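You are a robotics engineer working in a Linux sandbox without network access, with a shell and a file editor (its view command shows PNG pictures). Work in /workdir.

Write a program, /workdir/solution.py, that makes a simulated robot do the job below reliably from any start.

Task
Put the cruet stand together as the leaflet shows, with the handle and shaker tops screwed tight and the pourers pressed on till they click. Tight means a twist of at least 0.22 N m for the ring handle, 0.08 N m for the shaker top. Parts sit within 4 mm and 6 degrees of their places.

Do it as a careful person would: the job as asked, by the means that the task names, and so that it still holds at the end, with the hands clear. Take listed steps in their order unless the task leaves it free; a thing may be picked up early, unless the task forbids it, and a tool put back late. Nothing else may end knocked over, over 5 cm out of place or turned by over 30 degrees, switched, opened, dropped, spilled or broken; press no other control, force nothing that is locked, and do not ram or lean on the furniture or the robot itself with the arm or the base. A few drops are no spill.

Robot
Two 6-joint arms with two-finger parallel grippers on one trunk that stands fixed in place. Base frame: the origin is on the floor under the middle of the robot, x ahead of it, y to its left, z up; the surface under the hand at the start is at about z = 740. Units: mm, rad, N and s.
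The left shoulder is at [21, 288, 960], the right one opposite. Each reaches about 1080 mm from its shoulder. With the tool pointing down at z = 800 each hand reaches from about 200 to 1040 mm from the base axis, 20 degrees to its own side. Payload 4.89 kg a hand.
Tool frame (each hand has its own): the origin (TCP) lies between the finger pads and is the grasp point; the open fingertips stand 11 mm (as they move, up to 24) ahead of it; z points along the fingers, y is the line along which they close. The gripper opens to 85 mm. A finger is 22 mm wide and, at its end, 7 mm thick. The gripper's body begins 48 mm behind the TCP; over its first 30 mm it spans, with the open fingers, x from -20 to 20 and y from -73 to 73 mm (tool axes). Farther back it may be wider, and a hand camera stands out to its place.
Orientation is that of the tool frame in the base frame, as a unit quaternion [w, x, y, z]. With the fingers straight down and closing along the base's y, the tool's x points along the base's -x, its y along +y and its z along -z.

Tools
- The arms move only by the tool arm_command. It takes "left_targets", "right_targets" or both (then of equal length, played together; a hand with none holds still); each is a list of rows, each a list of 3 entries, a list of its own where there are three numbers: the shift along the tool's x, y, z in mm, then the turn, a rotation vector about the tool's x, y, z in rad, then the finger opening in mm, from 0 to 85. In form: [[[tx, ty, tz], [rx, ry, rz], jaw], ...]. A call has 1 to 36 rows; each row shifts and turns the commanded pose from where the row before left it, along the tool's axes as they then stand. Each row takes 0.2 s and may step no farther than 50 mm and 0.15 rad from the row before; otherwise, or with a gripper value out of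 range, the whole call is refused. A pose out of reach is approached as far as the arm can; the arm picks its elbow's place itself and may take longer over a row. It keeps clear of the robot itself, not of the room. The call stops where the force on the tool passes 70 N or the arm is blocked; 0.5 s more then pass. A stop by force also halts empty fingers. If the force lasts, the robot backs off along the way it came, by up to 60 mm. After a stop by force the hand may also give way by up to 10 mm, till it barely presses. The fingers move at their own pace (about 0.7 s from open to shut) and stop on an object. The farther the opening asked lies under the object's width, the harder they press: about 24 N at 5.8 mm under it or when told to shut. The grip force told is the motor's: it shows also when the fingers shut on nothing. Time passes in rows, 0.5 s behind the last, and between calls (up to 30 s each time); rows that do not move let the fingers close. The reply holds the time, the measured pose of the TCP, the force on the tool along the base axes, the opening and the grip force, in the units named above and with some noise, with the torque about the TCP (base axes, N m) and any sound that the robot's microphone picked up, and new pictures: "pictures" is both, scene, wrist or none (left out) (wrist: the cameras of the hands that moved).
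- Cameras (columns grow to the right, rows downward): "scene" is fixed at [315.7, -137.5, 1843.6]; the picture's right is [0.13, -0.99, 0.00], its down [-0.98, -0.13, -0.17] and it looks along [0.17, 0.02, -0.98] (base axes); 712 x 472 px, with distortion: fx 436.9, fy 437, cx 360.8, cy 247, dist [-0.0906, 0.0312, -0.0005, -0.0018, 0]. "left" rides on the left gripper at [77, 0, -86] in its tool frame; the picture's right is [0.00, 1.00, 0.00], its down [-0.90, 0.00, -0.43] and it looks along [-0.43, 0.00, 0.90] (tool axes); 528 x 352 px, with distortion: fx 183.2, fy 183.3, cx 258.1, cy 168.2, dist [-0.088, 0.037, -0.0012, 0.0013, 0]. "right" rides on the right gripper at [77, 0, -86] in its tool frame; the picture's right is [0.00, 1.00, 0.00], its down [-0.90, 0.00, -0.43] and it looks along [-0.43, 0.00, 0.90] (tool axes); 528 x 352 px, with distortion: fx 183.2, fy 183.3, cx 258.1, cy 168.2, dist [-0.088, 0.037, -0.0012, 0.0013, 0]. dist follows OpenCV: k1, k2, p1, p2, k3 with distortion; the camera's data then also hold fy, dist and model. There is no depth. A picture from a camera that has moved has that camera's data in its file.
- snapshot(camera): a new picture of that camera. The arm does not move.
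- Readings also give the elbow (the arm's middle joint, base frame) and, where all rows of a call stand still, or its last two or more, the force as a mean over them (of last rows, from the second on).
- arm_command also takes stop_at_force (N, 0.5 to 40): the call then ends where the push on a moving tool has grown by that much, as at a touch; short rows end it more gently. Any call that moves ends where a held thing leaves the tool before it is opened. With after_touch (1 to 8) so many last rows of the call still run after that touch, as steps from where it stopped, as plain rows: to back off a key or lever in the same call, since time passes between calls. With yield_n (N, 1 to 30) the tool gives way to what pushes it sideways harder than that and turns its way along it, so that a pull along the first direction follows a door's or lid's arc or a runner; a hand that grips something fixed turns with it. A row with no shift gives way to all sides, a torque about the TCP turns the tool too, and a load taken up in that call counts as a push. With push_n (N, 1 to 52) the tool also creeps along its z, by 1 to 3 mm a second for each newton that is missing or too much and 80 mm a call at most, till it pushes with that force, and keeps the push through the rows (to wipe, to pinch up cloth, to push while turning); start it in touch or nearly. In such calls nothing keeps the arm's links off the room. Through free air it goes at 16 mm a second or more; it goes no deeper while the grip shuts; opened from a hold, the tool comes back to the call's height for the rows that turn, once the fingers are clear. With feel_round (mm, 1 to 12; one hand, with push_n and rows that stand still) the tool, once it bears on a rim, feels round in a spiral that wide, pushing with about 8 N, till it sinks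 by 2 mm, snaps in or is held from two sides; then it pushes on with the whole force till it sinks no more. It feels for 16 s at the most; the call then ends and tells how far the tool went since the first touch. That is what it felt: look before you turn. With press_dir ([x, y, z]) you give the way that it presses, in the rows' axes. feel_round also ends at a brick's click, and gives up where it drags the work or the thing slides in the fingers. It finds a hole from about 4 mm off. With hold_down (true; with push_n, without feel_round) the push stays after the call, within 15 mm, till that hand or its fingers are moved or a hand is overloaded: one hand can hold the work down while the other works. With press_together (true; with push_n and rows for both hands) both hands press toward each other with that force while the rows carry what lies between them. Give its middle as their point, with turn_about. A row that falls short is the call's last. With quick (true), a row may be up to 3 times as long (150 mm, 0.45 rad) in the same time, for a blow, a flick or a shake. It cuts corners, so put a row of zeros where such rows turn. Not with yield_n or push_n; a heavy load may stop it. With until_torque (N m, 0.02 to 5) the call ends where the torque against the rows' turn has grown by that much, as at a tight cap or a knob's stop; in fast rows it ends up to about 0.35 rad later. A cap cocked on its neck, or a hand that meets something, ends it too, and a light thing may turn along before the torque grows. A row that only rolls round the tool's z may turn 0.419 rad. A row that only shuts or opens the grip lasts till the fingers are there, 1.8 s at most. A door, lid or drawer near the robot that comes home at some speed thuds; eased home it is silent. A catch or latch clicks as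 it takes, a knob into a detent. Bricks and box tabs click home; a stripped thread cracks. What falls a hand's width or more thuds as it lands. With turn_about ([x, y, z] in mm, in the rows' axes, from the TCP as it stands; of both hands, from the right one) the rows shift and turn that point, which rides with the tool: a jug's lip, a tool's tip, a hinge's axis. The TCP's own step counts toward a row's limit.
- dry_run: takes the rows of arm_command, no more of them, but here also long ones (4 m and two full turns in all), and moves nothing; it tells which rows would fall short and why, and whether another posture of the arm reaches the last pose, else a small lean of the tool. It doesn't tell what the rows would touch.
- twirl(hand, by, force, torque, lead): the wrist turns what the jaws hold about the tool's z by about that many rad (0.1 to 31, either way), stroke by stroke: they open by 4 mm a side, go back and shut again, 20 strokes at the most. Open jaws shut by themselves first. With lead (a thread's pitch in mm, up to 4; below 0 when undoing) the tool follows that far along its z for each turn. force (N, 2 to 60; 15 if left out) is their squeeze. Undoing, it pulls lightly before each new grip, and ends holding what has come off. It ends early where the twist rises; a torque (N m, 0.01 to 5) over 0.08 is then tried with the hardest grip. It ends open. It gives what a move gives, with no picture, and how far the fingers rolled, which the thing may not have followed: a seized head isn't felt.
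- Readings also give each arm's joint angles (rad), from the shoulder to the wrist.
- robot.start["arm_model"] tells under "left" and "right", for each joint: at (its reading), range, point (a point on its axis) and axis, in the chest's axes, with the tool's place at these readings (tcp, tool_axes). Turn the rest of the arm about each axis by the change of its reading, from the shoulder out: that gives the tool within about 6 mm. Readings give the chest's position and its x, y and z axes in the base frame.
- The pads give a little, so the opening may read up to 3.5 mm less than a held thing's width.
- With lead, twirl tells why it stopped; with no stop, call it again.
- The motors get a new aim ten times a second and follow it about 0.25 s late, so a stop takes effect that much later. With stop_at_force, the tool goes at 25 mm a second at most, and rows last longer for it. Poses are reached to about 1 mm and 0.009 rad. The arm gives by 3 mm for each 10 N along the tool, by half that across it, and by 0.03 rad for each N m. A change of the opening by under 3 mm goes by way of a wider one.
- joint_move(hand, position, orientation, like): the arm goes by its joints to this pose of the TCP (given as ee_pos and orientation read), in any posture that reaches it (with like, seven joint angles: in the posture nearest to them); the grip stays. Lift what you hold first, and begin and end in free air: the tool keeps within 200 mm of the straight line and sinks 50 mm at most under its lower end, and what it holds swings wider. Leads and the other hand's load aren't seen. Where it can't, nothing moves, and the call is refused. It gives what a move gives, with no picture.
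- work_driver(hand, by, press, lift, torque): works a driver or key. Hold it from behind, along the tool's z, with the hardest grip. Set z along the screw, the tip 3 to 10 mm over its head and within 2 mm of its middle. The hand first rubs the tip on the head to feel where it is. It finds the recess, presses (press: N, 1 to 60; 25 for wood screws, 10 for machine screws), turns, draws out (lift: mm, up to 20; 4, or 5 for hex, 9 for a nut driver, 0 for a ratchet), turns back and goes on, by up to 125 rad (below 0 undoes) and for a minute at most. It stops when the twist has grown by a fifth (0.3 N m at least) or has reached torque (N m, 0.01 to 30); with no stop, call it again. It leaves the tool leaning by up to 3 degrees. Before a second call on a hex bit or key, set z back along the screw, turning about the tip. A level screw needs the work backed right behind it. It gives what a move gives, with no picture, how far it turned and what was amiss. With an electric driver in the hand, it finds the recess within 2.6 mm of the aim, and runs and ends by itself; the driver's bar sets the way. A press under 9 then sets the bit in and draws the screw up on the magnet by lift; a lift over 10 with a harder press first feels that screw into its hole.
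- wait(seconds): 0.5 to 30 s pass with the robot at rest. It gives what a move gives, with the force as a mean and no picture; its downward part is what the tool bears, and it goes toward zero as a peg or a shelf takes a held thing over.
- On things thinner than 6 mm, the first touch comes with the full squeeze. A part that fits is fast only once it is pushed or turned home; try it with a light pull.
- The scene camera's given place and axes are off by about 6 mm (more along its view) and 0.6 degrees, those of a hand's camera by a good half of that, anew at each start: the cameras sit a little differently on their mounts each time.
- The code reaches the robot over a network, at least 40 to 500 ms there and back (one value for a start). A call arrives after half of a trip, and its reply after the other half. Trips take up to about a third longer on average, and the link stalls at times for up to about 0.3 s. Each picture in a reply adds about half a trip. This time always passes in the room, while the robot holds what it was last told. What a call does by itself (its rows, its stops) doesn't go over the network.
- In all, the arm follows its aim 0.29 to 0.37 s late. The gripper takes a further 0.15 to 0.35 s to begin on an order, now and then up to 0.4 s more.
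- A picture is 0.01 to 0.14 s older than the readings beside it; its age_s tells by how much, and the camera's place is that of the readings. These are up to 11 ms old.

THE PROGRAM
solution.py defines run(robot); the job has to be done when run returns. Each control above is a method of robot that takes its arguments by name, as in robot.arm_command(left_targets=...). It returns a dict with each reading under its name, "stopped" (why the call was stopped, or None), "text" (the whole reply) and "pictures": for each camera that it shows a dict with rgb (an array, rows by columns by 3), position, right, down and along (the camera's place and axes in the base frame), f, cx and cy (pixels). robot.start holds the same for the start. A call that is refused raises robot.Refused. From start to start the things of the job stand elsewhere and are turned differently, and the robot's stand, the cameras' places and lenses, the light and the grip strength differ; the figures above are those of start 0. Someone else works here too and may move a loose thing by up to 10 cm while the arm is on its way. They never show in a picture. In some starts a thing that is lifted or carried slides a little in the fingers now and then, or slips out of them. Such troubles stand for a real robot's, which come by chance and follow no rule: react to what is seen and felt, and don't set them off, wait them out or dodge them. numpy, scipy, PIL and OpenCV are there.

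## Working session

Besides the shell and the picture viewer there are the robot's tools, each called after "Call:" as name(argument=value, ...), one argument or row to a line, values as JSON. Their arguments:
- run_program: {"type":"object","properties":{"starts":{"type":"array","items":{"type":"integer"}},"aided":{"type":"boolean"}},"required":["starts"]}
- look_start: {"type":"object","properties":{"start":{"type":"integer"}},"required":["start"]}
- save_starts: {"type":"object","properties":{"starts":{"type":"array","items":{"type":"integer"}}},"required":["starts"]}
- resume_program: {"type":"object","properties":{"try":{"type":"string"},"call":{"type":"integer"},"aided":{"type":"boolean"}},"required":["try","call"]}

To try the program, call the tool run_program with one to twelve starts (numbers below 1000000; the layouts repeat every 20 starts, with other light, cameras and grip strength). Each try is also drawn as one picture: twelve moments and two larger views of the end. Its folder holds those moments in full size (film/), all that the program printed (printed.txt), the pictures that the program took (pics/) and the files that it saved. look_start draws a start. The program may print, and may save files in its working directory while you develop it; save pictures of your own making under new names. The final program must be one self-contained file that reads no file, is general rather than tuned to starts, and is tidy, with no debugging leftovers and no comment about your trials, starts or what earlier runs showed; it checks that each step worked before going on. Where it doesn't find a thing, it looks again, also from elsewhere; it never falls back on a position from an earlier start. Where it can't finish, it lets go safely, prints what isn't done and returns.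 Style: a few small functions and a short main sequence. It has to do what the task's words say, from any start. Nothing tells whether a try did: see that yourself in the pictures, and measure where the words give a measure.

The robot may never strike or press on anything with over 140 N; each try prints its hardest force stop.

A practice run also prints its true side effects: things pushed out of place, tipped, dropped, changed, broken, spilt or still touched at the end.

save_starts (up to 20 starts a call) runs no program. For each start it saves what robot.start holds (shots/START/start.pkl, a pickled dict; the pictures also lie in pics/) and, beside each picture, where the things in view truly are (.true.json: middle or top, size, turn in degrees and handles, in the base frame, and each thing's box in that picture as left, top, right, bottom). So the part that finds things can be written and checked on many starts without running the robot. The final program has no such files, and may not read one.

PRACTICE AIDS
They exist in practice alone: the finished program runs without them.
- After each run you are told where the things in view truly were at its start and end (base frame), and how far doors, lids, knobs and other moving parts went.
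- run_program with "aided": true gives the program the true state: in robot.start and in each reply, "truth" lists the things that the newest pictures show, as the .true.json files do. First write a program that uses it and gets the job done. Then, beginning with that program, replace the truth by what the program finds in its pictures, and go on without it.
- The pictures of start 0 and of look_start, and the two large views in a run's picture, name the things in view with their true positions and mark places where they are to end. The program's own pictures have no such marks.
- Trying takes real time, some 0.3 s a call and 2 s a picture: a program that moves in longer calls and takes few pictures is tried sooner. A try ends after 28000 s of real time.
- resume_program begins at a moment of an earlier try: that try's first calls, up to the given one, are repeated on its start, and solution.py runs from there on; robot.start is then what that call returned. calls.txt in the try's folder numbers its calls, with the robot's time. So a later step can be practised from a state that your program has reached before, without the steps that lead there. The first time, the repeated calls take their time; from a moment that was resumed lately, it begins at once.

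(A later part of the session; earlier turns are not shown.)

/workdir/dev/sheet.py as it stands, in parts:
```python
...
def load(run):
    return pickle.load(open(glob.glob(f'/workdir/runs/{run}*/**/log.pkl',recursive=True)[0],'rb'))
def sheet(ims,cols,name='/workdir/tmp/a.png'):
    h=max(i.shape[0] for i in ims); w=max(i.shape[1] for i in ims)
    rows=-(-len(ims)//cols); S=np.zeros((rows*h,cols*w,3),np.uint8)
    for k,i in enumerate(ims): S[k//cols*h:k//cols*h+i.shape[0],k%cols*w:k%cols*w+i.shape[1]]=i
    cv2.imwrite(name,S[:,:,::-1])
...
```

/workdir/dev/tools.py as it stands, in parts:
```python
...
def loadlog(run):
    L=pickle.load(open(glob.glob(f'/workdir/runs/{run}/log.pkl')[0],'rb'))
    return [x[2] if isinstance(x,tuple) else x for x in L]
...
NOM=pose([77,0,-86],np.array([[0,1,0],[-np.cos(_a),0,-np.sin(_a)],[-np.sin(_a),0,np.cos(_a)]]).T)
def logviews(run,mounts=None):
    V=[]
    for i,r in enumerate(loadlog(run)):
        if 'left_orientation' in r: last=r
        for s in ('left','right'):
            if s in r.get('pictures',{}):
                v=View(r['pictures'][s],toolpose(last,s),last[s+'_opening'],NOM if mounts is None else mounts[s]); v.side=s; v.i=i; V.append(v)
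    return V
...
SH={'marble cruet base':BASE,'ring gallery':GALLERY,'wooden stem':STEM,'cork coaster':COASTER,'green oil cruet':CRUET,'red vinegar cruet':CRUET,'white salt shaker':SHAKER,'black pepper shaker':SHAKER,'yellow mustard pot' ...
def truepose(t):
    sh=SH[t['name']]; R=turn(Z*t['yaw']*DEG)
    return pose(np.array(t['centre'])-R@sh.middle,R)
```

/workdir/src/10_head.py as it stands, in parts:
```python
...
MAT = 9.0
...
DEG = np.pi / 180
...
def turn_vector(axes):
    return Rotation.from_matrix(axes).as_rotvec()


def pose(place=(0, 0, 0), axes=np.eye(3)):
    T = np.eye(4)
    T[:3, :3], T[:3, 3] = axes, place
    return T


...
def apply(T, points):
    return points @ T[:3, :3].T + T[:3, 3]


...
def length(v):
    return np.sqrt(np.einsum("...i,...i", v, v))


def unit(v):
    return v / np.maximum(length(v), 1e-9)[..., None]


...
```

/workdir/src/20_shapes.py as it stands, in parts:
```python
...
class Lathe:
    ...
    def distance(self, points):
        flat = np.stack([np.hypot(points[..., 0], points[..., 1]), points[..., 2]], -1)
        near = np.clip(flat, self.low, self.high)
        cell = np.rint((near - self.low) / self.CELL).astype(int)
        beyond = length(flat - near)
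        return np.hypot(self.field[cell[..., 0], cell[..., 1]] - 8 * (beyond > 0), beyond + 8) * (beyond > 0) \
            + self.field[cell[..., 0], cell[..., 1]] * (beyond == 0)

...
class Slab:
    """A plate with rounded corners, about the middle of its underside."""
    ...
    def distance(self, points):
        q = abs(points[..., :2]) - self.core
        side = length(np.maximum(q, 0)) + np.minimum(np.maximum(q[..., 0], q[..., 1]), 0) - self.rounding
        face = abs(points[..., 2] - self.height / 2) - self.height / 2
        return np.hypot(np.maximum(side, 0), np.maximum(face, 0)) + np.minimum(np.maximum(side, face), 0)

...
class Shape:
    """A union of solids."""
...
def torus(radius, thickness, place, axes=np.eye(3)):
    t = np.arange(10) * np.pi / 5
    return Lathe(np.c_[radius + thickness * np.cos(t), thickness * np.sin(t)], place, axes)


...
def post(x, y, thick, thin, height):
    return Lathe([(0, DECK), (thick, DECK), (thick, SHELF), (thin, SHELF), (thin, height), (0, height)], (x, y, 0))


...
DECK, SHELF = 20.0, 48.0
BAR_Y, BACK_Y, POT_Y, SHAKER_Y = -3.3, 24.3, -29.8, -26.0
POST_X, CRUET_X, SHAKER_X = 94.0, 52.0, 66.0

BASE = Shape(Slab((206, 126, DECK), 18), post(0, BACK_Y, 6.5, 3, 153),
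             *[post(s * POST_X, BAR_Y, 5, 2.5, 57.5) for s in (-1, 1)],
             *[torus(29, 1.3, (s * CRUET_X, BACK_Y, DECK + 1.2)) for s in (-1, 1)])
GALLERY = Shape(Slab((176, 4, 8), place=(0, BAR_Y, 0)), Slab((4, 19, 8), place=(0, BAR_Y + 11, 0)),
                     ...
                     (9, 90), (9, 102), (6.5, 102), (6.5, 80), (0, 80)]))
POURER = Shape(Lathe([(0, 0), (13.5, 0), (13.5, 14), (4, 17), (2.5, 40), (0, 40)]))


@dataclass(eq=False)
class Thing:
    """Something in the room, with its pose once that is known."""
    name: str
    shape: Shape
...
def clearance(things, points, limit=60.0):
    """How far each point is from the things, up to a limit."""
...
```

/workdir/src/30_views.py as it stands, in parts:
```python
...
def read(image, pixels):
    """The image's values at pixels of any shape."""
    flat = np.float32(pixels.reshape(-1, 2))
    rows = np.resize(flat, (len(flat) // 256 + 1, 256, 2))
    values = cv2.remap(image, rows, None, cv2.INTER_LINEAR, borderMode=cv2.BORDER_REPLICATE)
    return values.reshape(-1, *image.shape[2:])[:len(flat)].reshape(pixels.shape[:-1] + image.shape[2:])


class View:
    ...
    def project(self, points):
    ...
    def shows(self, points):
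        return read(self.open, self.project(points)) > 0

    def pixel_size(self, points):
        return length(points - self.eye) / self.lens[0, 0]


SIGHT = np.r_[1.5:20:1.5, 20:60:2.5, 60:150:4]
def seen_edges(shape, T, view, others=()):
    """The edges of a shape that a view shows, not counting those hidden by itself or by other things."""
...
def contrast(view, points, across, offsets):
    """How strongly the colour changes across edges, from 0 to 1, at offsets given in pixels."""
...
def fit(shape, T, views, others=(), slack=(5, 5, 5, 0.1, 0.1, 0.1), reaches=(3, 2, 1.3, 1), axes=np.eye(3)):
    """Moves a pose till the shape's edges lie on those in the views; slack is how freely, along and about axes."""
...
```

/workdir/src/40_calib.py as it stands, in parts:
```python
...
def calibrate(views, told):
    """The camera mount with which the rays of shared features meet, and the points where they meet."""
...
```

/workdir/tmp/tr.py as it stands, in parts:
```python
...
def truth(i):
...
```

```bash
cd /workdir; cat dev/hand0.py dev/ex6.py dev/ex11.py dev/rec.py dev/tools.py; cat tmp/tr.py
```

```text
np.set_printoptions(precision=2, suppress=True, linewidth=200)
def tool(place, yaw=0.0, tilt=0.0):
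    return pose(place, turn(Z*yaw*DEG) @ turn(-Y*tilt*DEG) @ DOWN)
class H0:
    def __init__(s, robot, side):
        s.robot, s.side, s.sign = robot, side, 1 if side=='left' else -1
        s.take(robot.start); s.jaw = 85.0 if s.grip < 5 and s.opening > 84 else (s.opening if s.grip < 5 else 0.0)
    def take(s, r):
        s.r = r; w,*q = r[s.side+'_orientation']
        s.T = pose(r[s.side+'_ee_pos'], Rotation.from_quat([*q,w]).as_matrix())
        s.opening, s.grip, s.force, s.moment = r[s.side+'_opening'], r[s.side+'_finger_force'], np.array(r[s.side+'_force']), np.array(r[s.side+'_moment'])
        return r
    @property
    def p(s): return s.T[:3,3]
    def split(s, T):
        lean = swing(-Z, T[:3,2]); R = turn(-lean) @ T[:3,:3] @ DOWN
        az = np.arctan2(T[1,3]-s.sign*420, T[0,3]-60)
        return np.r_[T[:3,3], lean, az + wrap(np.arctan2(R[1,0],R[0,0]) - az)]
    def path(s, A, B, step):
        a, b = s.split(A), s.split(B); d = b-a
        n = int(max(length(d[:3])/step, (length(d[3:6])+abs(d[6]))/0.14))+1
        return [pose(v[:3], turn(v[3:6]) @ turn(Z*v[6]) @ DOWN) for v in np.linspace(a,b,n+1)[1:]]
    def call(s, rows, **kw):
        r = s.take(s.robot.arm_command(**{s.side+'_targets':rows}, **kw))
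        if r['stopped'] and 'as was asked' not in r['stopped']: print('   stopped:', r['stopped'][:110])
        return r
    def move(s, *goals, jaw=None, step=45, **kw):
        if jaw is not None: s.jaw = float(jaw)
        P = [s.T]
        for g in goals: P += s.path(P[-1], g, step)
        rows = [[list(D[:3,3]), list(turn_vector(D[:3,:3])), s.jaw] for a,b in zip(P,P[1:]) for D in [inverse(a)@b]]
        pics = kw.pop('pictures', None)
        while rows:
            r = s.call(rows[:36], **kw, **({'pictures':pics} if pics and len(rows)<=36 else {})); rows = rows[36:]
            if r['stopped']: break
        return r
    def settle(s, goal, tol=0.3):
        for i in range(4):
            e = inverse(s.T) @ goal
            if length(e[:3,3]) < tol and length(turn_vector(e[:3,:3])) < 0.003: break
            s.move(goal)
    def still(s, n=1, jaw=None, **kw):
        if jaw is not None: s.jaw = float(jaw)
        return s.call([[[0,0,0],[0,0,0],s.jaw]]*n, **kw)
    def say(s, t):
        print('%-10s #%d t=%.0f'%(t,len(REC.log)-1,s.r['time']), s.p, 'F', s.force, 'M', s.moment, 'open', s.opening, 'grip', s.grip, *[l for l in s.r['text'].split('\n') if 'sound' in l.lower() or 'heard' in l.lower()])
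    def up(s, z): return s.move(pose([*s.p[:2], z], s.T[:3,:3]))
    def over(s, G, z, gap):
        s.move(pose([*s.p[:2], z], s.T[:3,:3]), pose([*G[:2,3], z], G[:3,:3])); s.move(shifted(G, Z*gap)); s.settle(shifted(G, Z*gap))
    def pick(s, G, width, z=1000, gap=40):
        s.jaw = min(85., width+20); s.over(G, z, gap)
        s.move(G, stop_at_force=8); s.settle(G); s.still(jaw=0); s.still(2, pictures='wrist'); s.say('grip')
        s.move(shifted(G, Z*40)); s.still(3, pictures='wrist'); s.say('lifted')
    def lower(s, G, force=5, step=1.5):
        r = s.move(G, step=step, stop_at_force=force); s.say('lowered'); return r
    def drop(s, width, up=60):
        s.still(jaw=min(85,width+12)); s.still(2); s.move(shifted(s.T, Z*up), pictures='wrist'); s.say('left')
def tell(r, *names):
    for t in r.get('truth') or []:
        if any(n in t['name'] for n in names): print('      truth', t['name'], t['centre'], t['yaw'], t['tilt'], t['foot_top_z'])
B0 = pose([609,-6,740], turn(-Z*np.pi/2))
def at(x,y,z): return apply(B0, np.array([x,y,z],float))
def fine(s, G, z=1010, gap=20): s.over(G, z, gap)
def choose(things, T, width, h, tilts=(0,), depth=6, open_by=12, sign=1, pref=None):
    best=[]
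    for tilt in tilts:
        for a in range(0,360,15):
            G=T@spin(a*DEG)@grip_at(pose(Z*(h+depth)),width,tilt,depth)
            if arm_balls(G,sign) is None: continue
            g=gaps(G,min(85,width+open_by),things,np.arange(0,150,10.)); c=g.min(); k=np.exp(-g/5).sum()
            best.append((-k-abs(tilt)*.02,c,a,tilt,G,g[np.vstack(hand_balls(round(min(85,width+open_by))))[:,3]>5].min()))
    b=max(best,key=lambda b:b[0]); print('   chose',np.array(b[1:4]),'body',b[5]); return b[4],b[3]
B0 = pose([609.3,-6.3,740], turn(-Z*np.pi/2))
W={n:Thing(n,s,T=pose(p,turn(Z*y*DEG))) for n,s,p,y in [('base',BASE,(609.3,-6.3,740),-90),('gallery',GALLERY,(603.4,286.1,749),176.7),('stem',STEM,(771.3,167.8,749),0),
  ('c1',COASTER,(492,157.4,740),0),('c2',COASTER,(483.1,10.3,740),0),('green',CRUET,(891.2,-265.6,740),0),('red',CRUET,(576.9,-168.6,749),0),('salt',SHAKER,(848.1,-379.7,740),0),
  ('pot',POT,(429.6,-390,740),0),('liner',LINER,(473.2,-142.6,740),0),('lid',LID,(678.9,-156.3,749),0),('handle',HANDLE,(780,-22.6,740),147.6),('gp',POURER,(710,-76.3,740),0),('rp',POURER,(565.9,-407.8,740),0),('top',TOP,(531,-248.6,749),0)]}
W['pepper']=Thing('pepper',SHAKER,T=pose([748,-89,757],turn(Y*np.pi/2))@pose([0,0,-35]))
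SEAT=dict(c1=(-52,BACK_Y,20),c2=(52,BACK_Y,20),gallery=(0,0,SHELF),stem=(0,BACK_Y,SHELF+10),handle=(0,BACK_Y,SHELF+95),pot=(0,POT_Y,20),liner=(0,POT_Y,24),lid=(0,POT_Y,76),salt=(-66,SHAKER_Y,20),top=(-66,SHAKER_Y,80),green=(-52,BACK_Y,29),red=(52,BACK_Y,29),gp=(-52,BACK_Y,119),rp=(52,BACK_Y,119))
def seat(n): return W['base'].T@pose(SEAT[n])
def rest(n): return [t for k,t in W.items() if k!=n]
def fetch(H,n,width,h,tilts=(0,),depth=6,gap=25):
    print('==',n)
    P,tilt=choose(rest(n),seat(n),width,h,tilts,depth,8,H.sign)
    G,_=choose(rest(n),W[n].T,width,h,(tilt,),depth,16,H.sign)
    H.pick(G,width-4,1060,max(40,W[n].shape.height-h+20))
    H.over(P,1080,gap); W[n].T=seat(n); return P

def down_to(H,G,force=8):
    for k in range(2):
        r=H.lower(G,force,1.5)
        if not r['stopped']: break
        H.still(3); H.say(' rest')
def placed(*names):
    for n in names: W[n].T=seat(n)
    W['handle'].T=pose(seat('handle')[:3,3],turn(Z*9*DEG))
def rel(r):
    t={(x['name']):x for x in r['truth'] if 'shaker' in x['name'] and abs(x['centre'][1]-60)<20}
    a,b=t['shaker top'],t['white salt shaker']; print('     top',a['yaw'],'shaker',b['yaw'],'rel',(a['yaw']-b['yaw']+180)%360-180,a['centre'],a['tilt'])
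def run(robot):
    L,R=H0(robot,'left'),H0(robot,'right')
    W0=22
    C=np.array([583.6,59.8])
    R.still(jaw=44); R.move(tool([*C,870],75)); R.still(jaw=W0); R.still(2); R.settle(tool([*C,865],75))
    R.lower(tool([*C,852],75),4,.7); R.still(1,pictures='wrist'); rel(R.r)
    def push(f,turn_by,n,**kw):
        e=R.T[:3,:3].T@np.r_[C-R.p[:2],0]; w=R.T[:3,:3].T@swing(R.T[:3,2],-Z)
        return R.call([[[e[0],e[1],0],[w[0],w[1],0],W0]]+[[[0,0,0],[0,0,turn_by],W0]]*n,push_n=f,**kw)
    for f in (15,25,32,38,44):
        push(f,0,3); R.say('push %d'%f)
        if f<20: continue
        for k in range(3):
            r=push(f,.05,5,pictures='wrist'); R.say('turn'); rel(r)
        if R.opening>28: break
    R.move(shifted(R.T,Z*30),pictures='wrist'); rel(R.r)


# ---- development only: record every reply
import pickle as _pk, time as _tm, traceback as _tb
class _Rec:
    def __init__(s, robot):
        s._r = robot; s.start = robot.start; s.Refused = robot.Refused; s.log = [('start', {}, robot.start)]
    def __getattr__(s, name):
        f = getattr(s._r, name)
        def g(**kw):
            r = f(**kw); s.log.append((name, kw, r)); return r
        return g
_run = run
def run(robot):
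    rec = _Rec(robot); t0 = _tm.time(); globals()['REC'] = rec
    try:
        _run(rec)
    finally:
        _pk.dump(rec.log, open('log.pkl', 'wb')); _pk.dump(globals().get('DUMP'), open('dump.pkl', 'wb'))
        print('real %.0f s, cpu %.0f s, %d calls' % (_tm.time() - t0, _tm.process_time(), len(rec.log)))
import sys, glob, pickle, json, time, os
sys.path.insert(0,'/workdir/dev'); sys.path.insert(0,'/workdir/tmp')
from sheet import sheet, up
from tr import truth
for _f in sorted(glob.glob('/workdir/src/*.py')): exec(compile(open(_f).read(),_f,'exec'))
np.set_printoptions(precision=2, suppress=True, linewidth=200)
def loadlog(run):
    L=pickle.load(open(glob.glob(f'/workdir/runs/{run}/log.pkl')[0],'rb'))
    return [x[2] if isinstance(x,tuple) else x for x in L]
def toolpose(r,s):
    q=r[s+'_orientation']; return pose(r[s+'_ee_pos'],Rotation.from_quat([*q[1:],q[0]]).as_matrix())
_a=np.arctan2(.4305,.9026)
NOM=pose([77,0,-86],np.array([[0,1,0],[-np.cos(_a),0,-np.sin(_a)],[-np.sin(_a),0,np.cos(_a)]]).T)
def logviews(run,mounts=None):
    V=[]
    for i,r in enumerate(loadlog(run)):
        if 'left_orientation' in r: last=r
        for s in ('left','right'):
            if s in r.get('pictures',{}):
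                v=View(r['pictures'][s],toolpose(last,s),last[s+'_opening'],NOM if mounts is None else mounts[s]); v.side=s; v.i=i; V.append(v)
    return V
X0={'left':[-1.299,3.571,1.893,-0.13,0.075,0.073],'right':[0.039,3.841,-4.305,0.095,0.002,-0.165]}
M0={s:NOM@pose(x[:3],turn(np.array(x[3:])*DEG)) for s,x in X0.items()}
def overlay(v,shape,T,others=(),size=300,pad=1.25,more=(),gamma=.75):
    c=apply(T,shape.middle); uv=v.project(c); r=max(12,shape.reach*pad/v.pixel_size(c)*1.1); f=size/2/r
    A=np.array([[f,0,size/2-f*uv[0]],[0,f,size/2-f*uv[1]]])
    im=cv2.warpAffine(np.ascontiguousarray(v.rgb),A,(size,size),flags=cv2.INTER_CUBIC); im=(255*(im/255.)**gamma).astype(np.uint8)
    for k,(sh,t) in enumerate([(shape,T),*more]):
        P,_=seen_edges(sh,t,v,others)
        for p in v.project(P)*f+A[:,2]: cv2.circle(im,(int(p[0]*16),int(p[1]*16)),14,[(255,0,255),(0,255,255)][k>0],-1,cv2.LINE_AA,4)
    return im
SH={'marble cruet base':BASE,'ring gallery':GALLERY,'wooden stem':STEM,'cork coaster':COASTER,'green oil cruet':CRUET,'red vinegar cruet':CRUET,'white salt shaker':SHAKER,'black pepper shaker':SHAKER,'yellow mustard pot':POT,'blue pot liner':LINER,'yellow pot lid':LID,'ring handle':HANDLE,'green pourer':POURER,'red pourer':POURER,'shaker top':TOP}
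def truepose(t):
    sh=SH[t['name']]; R=turn(Z*t['yaw']*DEG)
    return pose(np.array(t['centre'])-R@sh.middle,R)
import json
def truth(i):
    out=[];seen=[]
    for c in ['scene','left','right']:
        for t in json.load(open(f'/workdir/shots/{i}/pics/000_{c}.true.json'))['things']:
            k=(t['name'],tuple(t['centre']))
            if k in seen: continue
            seen.append(k); out.append(t)
    return out
```

```bash
cd /workdir; cat dev/sheet.py; ls tmp | head -80; cat tmp/t3.py; python3 - <<'E'
exec(open('dev/tools.py').read())
for t in truth(0)[:3]: print(t)
L=loadlog('004_start0'); print(len(L), L[0].keys()); print([ (len(r.get('truth') or [])) for r in L])
E
```

```text
import pickle, cv2, numpy as np, sys, glob
def load(run):
    return pickle.load(open(glob.glob(f'/workdir/runs/{run}*/**/log.pkl',recursive=True)[0],'rb'))
def sheet(ims,cols,name='/workdir/tmp/a.png'):
    h=max(i.shape[0] for i in ims); w=max(i.shape[1] for i in ims)
    rows=-(-len(ims)//cols); S=np.zeros((rows*h,cols*w,3),np.uint8)
    for k,i in enumerate(ims): S[k//cols*h:k//cols*h+i.shape[0],k%cols*w:k%cols*w+i.shape[1]]=i
    cv2.imwrite(name,S[:,:,::-1])
def up(im,f): return cv2.resize(np.ascontiguousarray(im),None,fx=f,fy=f,interpolation=cv2.INTER_CUBIC)
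a.png
b.png
g0.png
g1.png
g2.png
g3.png
g4.png
k.py
k2.py
t1.py
t2.py
t3.py
t4.py
tr.py
v1.py
exec(open('/workdir/dev/tools.py').read())
S={}; PAD_BIAS=np.zeros(3)
D=[(n,s,[v for v in logviews(f'004_start{n}') if v.side==s]) for n in (0,2,3,9,14,18) for s in ('left','right')]
D=[(n,s,vs,match_features(vs)) for n,s,vs in D]
for USE_PADS in (False,True):
    S=[]
    for n,s,vs,mf in D:
        match_features=lambda v:mf
        M,p=calibrate(vs,NOM); vs=[v.remounted(M) for v in vs]
        pads=apply(M,find_pads(vs,M)); p2=apply(M,find_pads(vs[:4],M))
        E=[]
        for t in truth(n):
            if t['tilt'] or t['name'] in ('ring gallery',): continue
            sh=SH[t['name']]; T=truepose(t); c=apply(T,sh.middle)
            v2=sorted([v for v in vs if v.shows(c[None])[0] and length(v.eye-c)<400],key=lambda v:length(v.eye-c))[:4]
            if len(v2)>2: G=fit(sh,T,v2); E.append([*(apply(G,sh.middle)-t['centre'])[:2],G[2,3]-t['foot_top_z'][0]])
        print(n,s,M[:3,3],'pads',pads,p2-pads,'obj',np.median(E,0),len(E))
        S.append([*pads,*np.median(E,0)])
    print(np.mean(S,0),np.std(S,0)); PAD_BIAS=np.mean(S,0)[:3]
{'name': 'marble cruet base', 'centre': [609.0, -6.0, 816.0], 'size': [206.0, 126.0, 153.0], 'yaw': -90.0, 'tilt': 0, 'foot_top_z': [740.0, 893.0], 'box': [287, 173, 370, 229]}
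{'name': 'ring gallery', 'centre': [603.0, 288.0, 754.0], 'size': [202.0, 107.0, 10.0], 'yaw': 177.0, 'tilt': 0, 'foot_top_z': [749.0, 759.0], 'box': [195, 174, 241, 227]}
{'name': 'wooden stem', 'centre': [771.0, 168.0, 791.0], 'size': [18.0, 18.0, 85.0], 'yaw': -90.0, 'tilt': 0, 'foot_top_z': [749.0, 834.0], 'box': [263, 118, 277, 140]}
24 dict_keys(['stopped', 'text', 'time', 'left_ee_pos', 'left_orientation', 'left_force', 'left_moment', 'left_opening', 'left_finger_force', 'left_joint angles', 'left_elbow', 'right_ee_pos', 'right_orientation', 'right_force', 'right_moment', 'right_opening', 'right_finger_force', 'right_joint angles', 'right_elbow', 'chest position', 'chest axes', 'pictures', 'arm_model'])
[0, 0, 0, 0, 0, 0, 0, 0, 0, 0, 0, 0, 0, 0, 0, 0, 0, 0, 0, 0, 0, 0, 0, 0]
```

```bash
cd /workdir; python3 - <<'E'
exec(open('dev/tools.py').read())
V=logviews('004_start9')
print(len(V))
ims=[v.rgb[::-1,::-1] for v in V]
im=np.vstack([np.hstack(ims[i:i+3]) for i in range(0,9,3)])
cv2.imwrite('tmp/a.png',im[...,::-1])
E
```

```text
20
```

View /workdir/tmp/a.png

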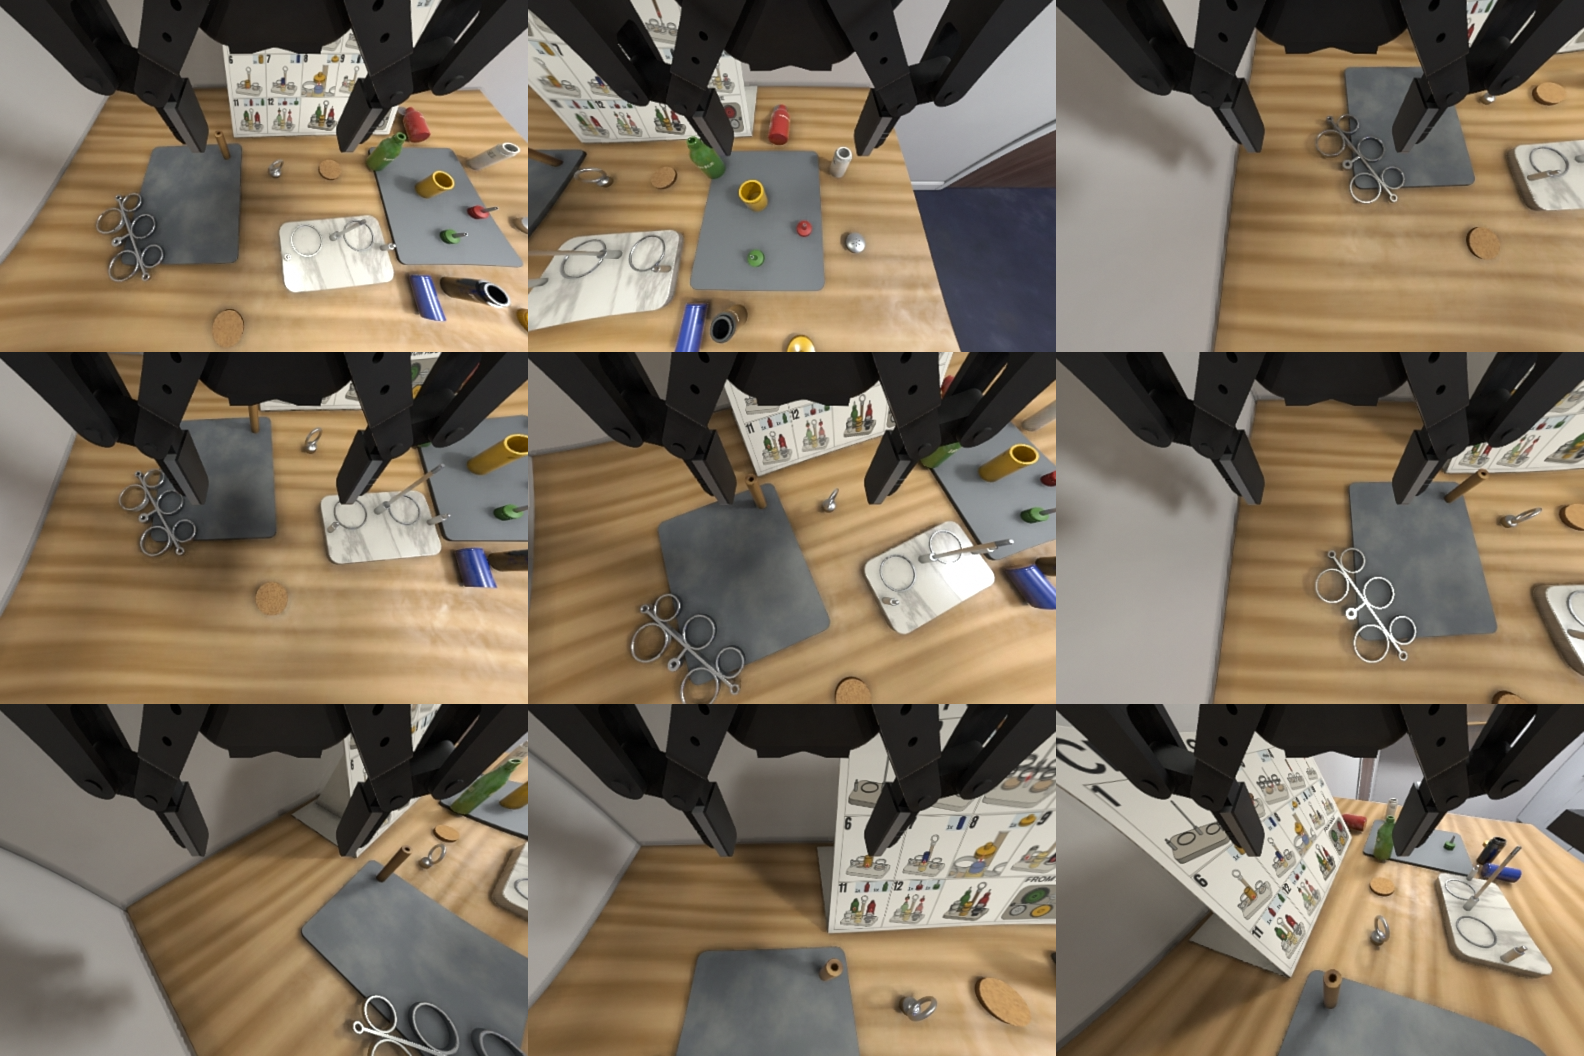

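```bash
cd /workdir; python3 - <<'E'
exec(open('dev/tools.py').read())
for n in range(20):
    print(n,[(t['name'][:12],t['centre'],t['size'],t['yaw'],t['tilt'],t['foot_top_z']) for t in truth(n) if t['name'] not in SH], len([t for t in truth(n) if t['name'] in SH]))
E
grep -o "slate[^;]*" runs/004_start9/*.txt | head -5; ls runs/004_start9; python3 tmp/t3.py | grep -v "^[0-9]"
```

```text
0 [] 16
1 [] 16
2 [] 16
3 [] 16
4 [] 16
5 [] 16
6 [] 16
7 [] 16
8 [] 16
9 [] 16
10 [] 16
11 [] 16
12 [] 16
13 [] 16
14 [] 16
15 [] 16
16 [] 16
17 [] 16
18 [] 16
19 [] 16
calls.txt
dump.pkl
film
film.png
log.pkl
pics
printed.txt
solution.py
[ 1.04  0.19 -0.62  0.28 -0.06 -0.65] [1.22 0.34 0.82 0.32 0.26 1.41]
[ 0.9   0.16 -0.63  0.44 -0.07 -0.62] [0.38 0.12 0.09 0.57 0.25 0.89]
```

```bash
cd /workdir; cat > tmp/o1.py <<'E'
exec(open('dev/tools.py').read())
USE_PADS=False
ims=[];C={}
for n in (0,2,3,9,14,18):
    V=logviews(f'004_start{n}'); C[n]={}
    for s in ('left','right'): C[n][s]=calibrate([v for v in V if v.side==s],NOM)
    V=logviews(f'004_start{n}',{s:C[n][s][0] for s in C[n]})
    g=np.stack(np.meshgrid(np.arange(1150,200,-2.5),np.arange(900,-650,-2.5),[744.],indexing='ij'),-1)[:,:,0]
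    S=np.array([np.where(v.shows(g)[...,None]&(length(g-v.eye)<600)[...,None],read(v.rgb,v.project(g)),np.nan) for v in V],np.float32)
    ims.append(np.uint8(np.nan_to_num(np.nanmedian(S,0))))
pickle.dump(C,open('tmp/cal.pkl','wb'))
sheet(ims,2)
E
python3 tmp/o1.py 2>&1 | tail -3
```

```text
/workdir/tmp/o1.py:10: RuntimeWarning: All-NaN slice encountered
  ims.append(np.uint8(np.nan_to_num(np.nanmedian(S,0))))
```

View /workdir/tmp/a.png

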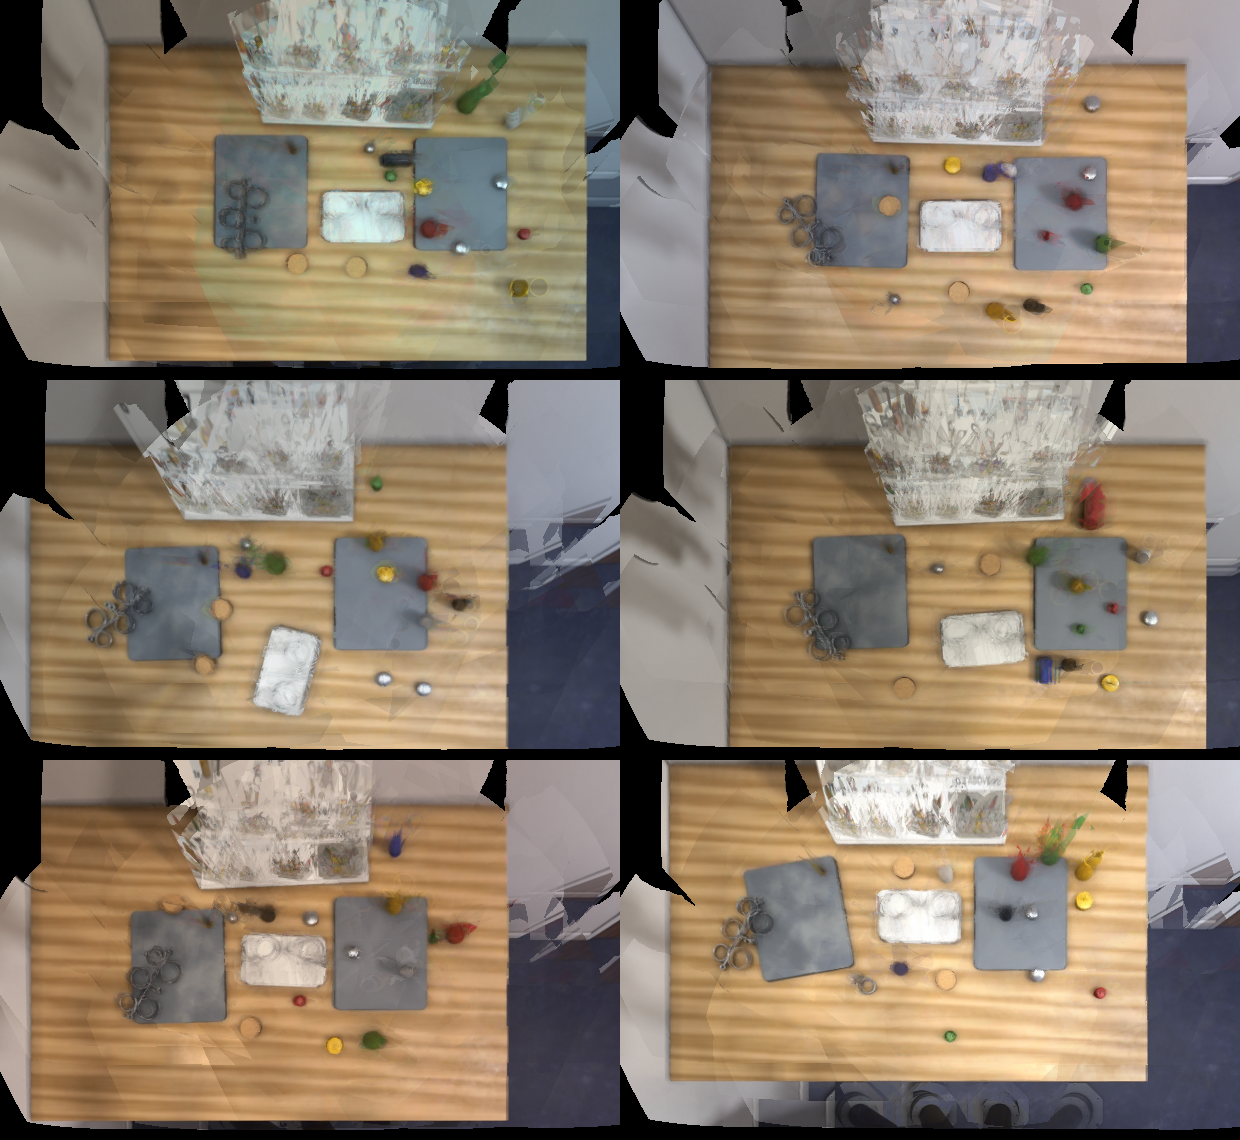

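```bash
cd /workdir; cat >> dev/tools.py <<'E'
def survey(n):
    C=pickle.load(open('/workdir/tmp/cal.pkl','rb'))[n]
    return logviews(f'004_start{n}',{s:C[s][0] for s in C})
def crop(v,c,r,size=260):
    c=np.array(c,float); uv=v.project(c); f=size/2/(r/v.pixel_size(c)); A=np.array([[f,0,size/2-f*uv[0]],[0,f,size/2-f*uv[1]]])
    return cv2.warpAffine(np.ascontiguousarray(v.rgb),A,(size,size),flags=cv2.INTER_CUBIC)[::-1,::-1]
def nearest(V,c,k):
    c=np.array(c,float); return sorted([v for v in V if v.shows(c[None])[0]],key=lambda v:length(v.eye-c))[:k]
E
python3 - <<'E'
exec(open('dev/tools.py').read())
for n in range(20):
    print(n,[(t['name'],t['centre'],t['tilt'],t['foot_top_z']) for t in truth(n) if t['tilt'] or t['foot_top_z'][0] not in (740,749)])
ims=[]
for n,name in ((14,'cork coaster'),(2,'white salt shaker'),(18,'ring handle')):
    t=max([t for t in truth(n) if t['name']==name],key=lambda t:t['tilt'])
    ims+=[crop(v,t['centre'],75,240) for v in nearest(survey(n),t['centre'],5)]
sheet(ims,5)
E
```

```text
0 [('black pepper shaker', [748.0, -89.0, 757.0], 90, [737.0, 777.0])]
1 [('yellow pot lid', [704.0, -271.0, 759.0], 15, [738.0, 780.0])]
2 [('ring gallery', [576.0, 423.0, 753.0], 6, [738.0, 768.0]), ('white salt shaker', [723.0, -65.0, 778.0], 26, [737.0, 820.0])]
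3 [('ring gallery', [562.0, 600.0, 752.0], 5, [738.0, 767.0]), ('cork coaster', [577.0, 347.0, 752.0], 18, [737.0, 767.0]), ('cork coaster', [440.0, 388.0, 750.0], 14, [739.0, 762.0])]
4 [('red vinegar cruet', [879.0, -318.0, 763.0], 90, [733.0, 793.0])]
5 [('ring gallery', [591.0, 467.0, 754.0], 9, [738.0, 770.0])]
6 []
7 [('ring gallery', [672.0, 493.0, 753.0], 6, [738.0, 767.0])]
8 [('shaker top', [515.0, -353.0, 752.0], 18, [739.0, 766.0])]
9 [('red vinegar cruet', [827.0, -277.0, 764.0], 89, [730.0, 797.0]), ('blue pot liner', [426.0, -159.0, 756.0], 90, [737.0, 776.0])]
10 [('cork coaster', [853.0, 282.0, 749.0], 11, [738.0, 761.0]), ('cork coaster', [610.0, 393.0, 751.0], 14, [738.0, 763.0]), ('yellow mustard pot', [929.0, -126.0, 771.0], 15, [739.0, 803.0])]
11 [('ring gallery', [560.0, 515.0, 754.0], 7, [738.0, 770.0])]
12 [('ring gallery', [651.0, 478.0, 752.0], 5, [738.0, 765.0])]
13 []
14 [('cork coaster', [788.0, 468.0, 750.0], 14, [737.0, 763.0]), ('green pourer', [703.0, -194.0, 750.0], 112, [725.0, 775.0])]
15 [('cork coaster', [447.0, 272.0, 750.0], 12, [740.0, 759.0])]
16 [('ring gallery', [558.0, 572.0, 752.0], 6, [738.0, 767.0])]
17 [('red vinegar cruet', [883.0, -242.0, 763.0], 90, [740.0, 786.0])]
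18 [('ring gallery', [709.0, 589.0, 752.0], 5, [738.0, 765.0]), ('ring handle', [589.0, 286.0, 748.0], 102, [729.0, 768.0])]
19 []
```

View /workdir/tmp/a.png

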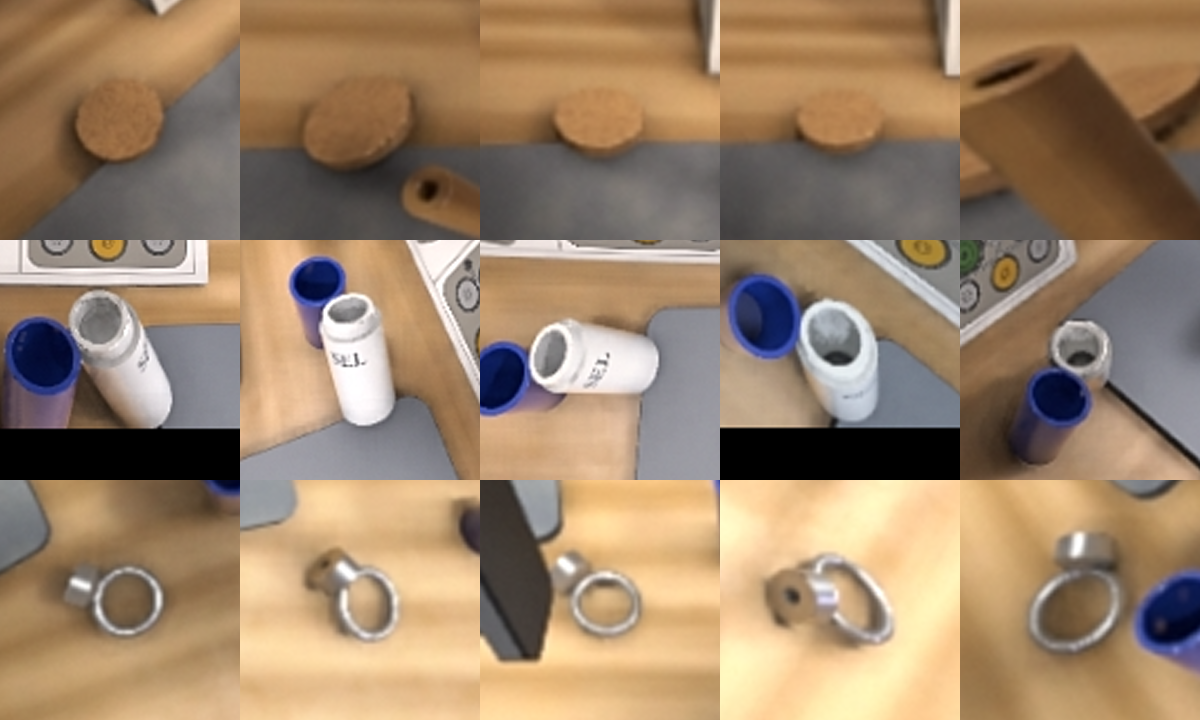

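```bash
cd /workdir; cat > tmp/c1.py <<'E'
exec(open('dev/tools.py').read())
import collections
g=np.stack(np.meshgrid(np.arange(300,950,8.),np.arange(-350,550,8.),[740.],indexing='ij'),-1).reshape(-1,3)
S=collections.defaultdict(list)
def feat(rgb):
    l=np.log(rgb+12.); return np.stack([l[...,0]-l[...,1],(l[...,0]+l[...,1])/2-l[...,2],l.mean(-1)],-1)
for n in (0,2,3,9,14,18):
    VV=survey(n); W=[Thing(t['name'],SH[t['name']],T=truepose(t)) for t in truth(n) if not t['tilt']]
    for s in ('left','right'):
        V=[v for v in VV if v.side==s]
        px=np.vstack([read(v.rgb,v.project(g[v.shows(g)&(length(g-v.eye)<500)])) for v in V]).astype(float); f=feat(px)
        q=f[:,1]; wood=np.median(px[q>np.median(q)],0); grey=np.median(px[q<np.percentile(q,20)],0)
        gain=np.array([186,146,96])/wood
        print(n,s,wood,grey,'grey/wood',feat(grey*gain))
        S['wood'].append(feat(px[q>np.median(q)]*gain)[::200]); S['grey'].append(feat(px[q<np.percentile(q,20)]*gain)[::100])
        for t in W:
            if t.name in('ring gallery',): continue
            P=np.random.default_rng(0).uniform(t.shape.points.min(0),t.shape.points.max(0),(3000,3)); P=apply(t.T,P[t.shape.distance(P)<-1.5][:40])
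            for v in V:
                if length(v.eye-t.middle)>420: continue
                ok=v.shows(P)&(clearance([o for o in W if o is not t],P[:,None]+unit(v.eye-P)[:,None]*SIGHT[:,None],1.).min(1)>0)
                if ok.sum()>10: S[t.name].append(feat(read(v.rgb,v.project(P[ok]))*gain))
for k,f in S.items():
    f=np.vstack(f); print('%-20s'%k,len(f),*[np.percentile(f[:,i],[10,50,90]) for i in range(3)])
E
python3 tmp/c1.py
```

```text
0 left [165. 130.  86.] [107. 109. 108.] grey/wood [-0.01  0.01  4.89]
0 right [158. 149. 107.] [ 97. 118. 128.] grey/wood [-0.01  0.    4.84]
2 left [156. 130.  96.] [104. 111. 124.] grey/wood [-0.    0.    4.91]
2 right [191. 151. 109.] [125. 126. 135.] grey/wood [-0.    0.02  4.89]
3 left [161. 135.  97.] [101. 109. 118.] grey/wood [-0.01  0.    4.86]
3 right [180. 149. 106.] [123. 130. 140.] grey/wood [-0.    0.    4.94]
9 left [155. 123.  83.] [94. 97. 98.] grey/wood [-0.02  0.    4.83]
9 right [160. 129.  85.] [110. 114. 116.] grey/wood [-0.01 -0.02  4.95]
14 left [181. 137.  91.] [118. 114. 113.] grey/wood [-0.    0.02  4.89]
14 right [173. 130.  85.] [112. 107. 108.] grey/wood [ 0.   -0.01  4.89]
18 left [216. 175. 124.] [123. 127. 132.] grey/wood [-0.    0.03  4.76]
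18 right [218. 179. 130.] [134. 140. 149.] grey/wood [0.   0.03 4.83]
wood                 952 [0.19 0.22 0.26] [0.41 0.48 0.57] [4.64 5.   5.21]
grey                 760 [-0.02 -0.    0.01] [-0.02  0.01  0.04] [4.5  4.87 5.06]
marble cruet base    2018 [0.02 0.04 0.06] [0.07 0.1  0.13] [5.08 5.41 5.59]
wooden stem          1583 [0.21 0.27 0.32] [0.41 0.56 0.64] [4.12 4.45 4.83]
cork coaster         1985 [0.24 0.26 0.27] [0.51 0.54 0.56] [4.93 5.11 5.21]
ring handle          1374 [0.02 0.07 0.17] [0.04 0.12 0.32] [4.57 4.82 5.39]
green pourer         1090 [-0.31 -0.24 -0.05] [0.31 0.42 0.54] [4.21 4.65 4.93]
green oil cruet      1352 [-0.33 -0.21 -0.02] [0.33 0.52 0.67] [4.15 4.41 4.78]
red vinegar cruet    1324 [0.56 0.81 1.  ] [0.38 0.59 0.76] [4.08 4.32 4.56]
white salt shaker    1139 [0.03 0.07 0.13] [0.05 0.12 0.24] [4.75 5.05 5.35]
yellow mustard pot   1233 [0.18 0.27 0.36] [0.55 1.   1.83] [4.02 4.58 5.04]
blue pot liner       725 [0.01 0.14 0.22] [-0.45 -0.14  0.19] [4.05 4.41 4.72]
yellow pot lid       1414 [0.12 0.23 0.27] [0.58 1.11 1.43] [4.66 5.01 5.3 ]
red pourer           1405 [0.53 0.75 0.89] [0.38 0.5  0.62] [4.22 4.62 4.85]
shaker top           1273 [0.01 0.04 0.07] [0.02 0.08 0.12] [4.69 5.03 5.52]
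black pepper shaker  1095 [-0.01  0.1   0.24] [-0.01  0.16  0.49] [3.45 4.19 4.64]
```

```bash
cd /workdir; python3 - <<'E'
import re
s=open('src/20_shapes.py').read()
s=s.replace("BAR_Y, BACK_Y, POT_Y, SHAKER_Y = -3.3, 24.3,","BAR_Y, BACK_Y, POT_Y, SHAKER_Y = -3.3, 24.3,")
s=s.replace('''BASE = Shape(Slab((206, 126, DECK), 18), post(0, BACK_Y, 6.5, 3, 153),
             *[post(s * POST_X, BAR_Y, 5, 2.5, 57.5) for s in (-1, 1)],
             *[torus(29, 1.3, (s * CRUET_X, BACK_Y, DECK + 1.2)) for s in (-1, 1)])''','''BASE = Shape(Slab((205.5, 125, DECK - 0.8), 20), post(0, BACK_Y, 6.5, 2.9, 153),
             *[post(s * POST_X, BAR_Y, 5, 2.5, 56.5) for s in (-1, 1)],
             *[torus(28.8, 1.3, (s * CRUET_X, BACK_Y, DECK + 0.8)) for s in (-1, 1)])''')
s=s.replace('''

@dataclass(eq=False)
class Thing:''','''
BOARD = Shape(Slab((283, 230, MAT), 12))


@dataclass(eq=False)
class Thing:''').replace("(0, 40)]))\n\nBOARD","(0, 40)]))\nBOARD")
open('src/20_shapes.py','w').write(s)
E
cat > tmp/m1.py <<'E'
exec(open('dev/tools.py').read())
# mats: size by fitting
for n,pl in ((0,[(668,247),(665,-252)]),(9,[(620,300),(617,-252)]),(14,[(635,455),(667,-52)])):
    V=survey(n)
    for p in pl:
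        res=[]
        for size in ((283,230,9,12),(280,230,9,12),(280,226,9,12),(286,230,9,12),(280,230,9,18),(280,230,9,8)):
            sh=Shape(Slab(size[:3],size[3])); vs=nearest(V,[*p,745],8)
            T=fit(sh,pose([*p,740]),vs,slack=(8,8,3,.02,.02,.1),reaches=(4,3,2,1.3,1,1))
            sc=np.concatenate([contrast(v,*seen_edges(sh,T,v),np.zeros(1))[:,0] for v in vs]).mean()
            res.append(sc)
        print(n,T[:3,3],turn_vector(T[:3,:3])/DEG,np.array(res)*100)
E
python3 tmp/m1.py
```

```text
0 [671.88 248.56 737.72] [ 0.21  0.12 -0.36] [76.41 77.39 74.26 73.94 77.36 76.91]
0 [ 665.78 -250.48  737.67] [ 0.23 -0.1  -0.02] [73.99 74.72 72.92 71.97 74.88 74.22]
9 [620.5  299.6  737.63] [-0.13 -0.03  1.88] [75.61 76.65 75.2  73.69 76.68 76.21]
9 [ 616.66 -249.85  738.58] [ 0.23 -0.07 -0.01] [76.89 77.88 76.78 74.65 77.99 77.41]
14 [634.67 454.74 737.08] [-0.11 -0.07  1.58] [75.28 76.72 75.54 72.81 76.73 76.23]
14 [666.48 -50.18 739.23] [-0.01  0.04 -0.  ] [75.85 76.72 73.85 73.64 76.68 76.26]
```

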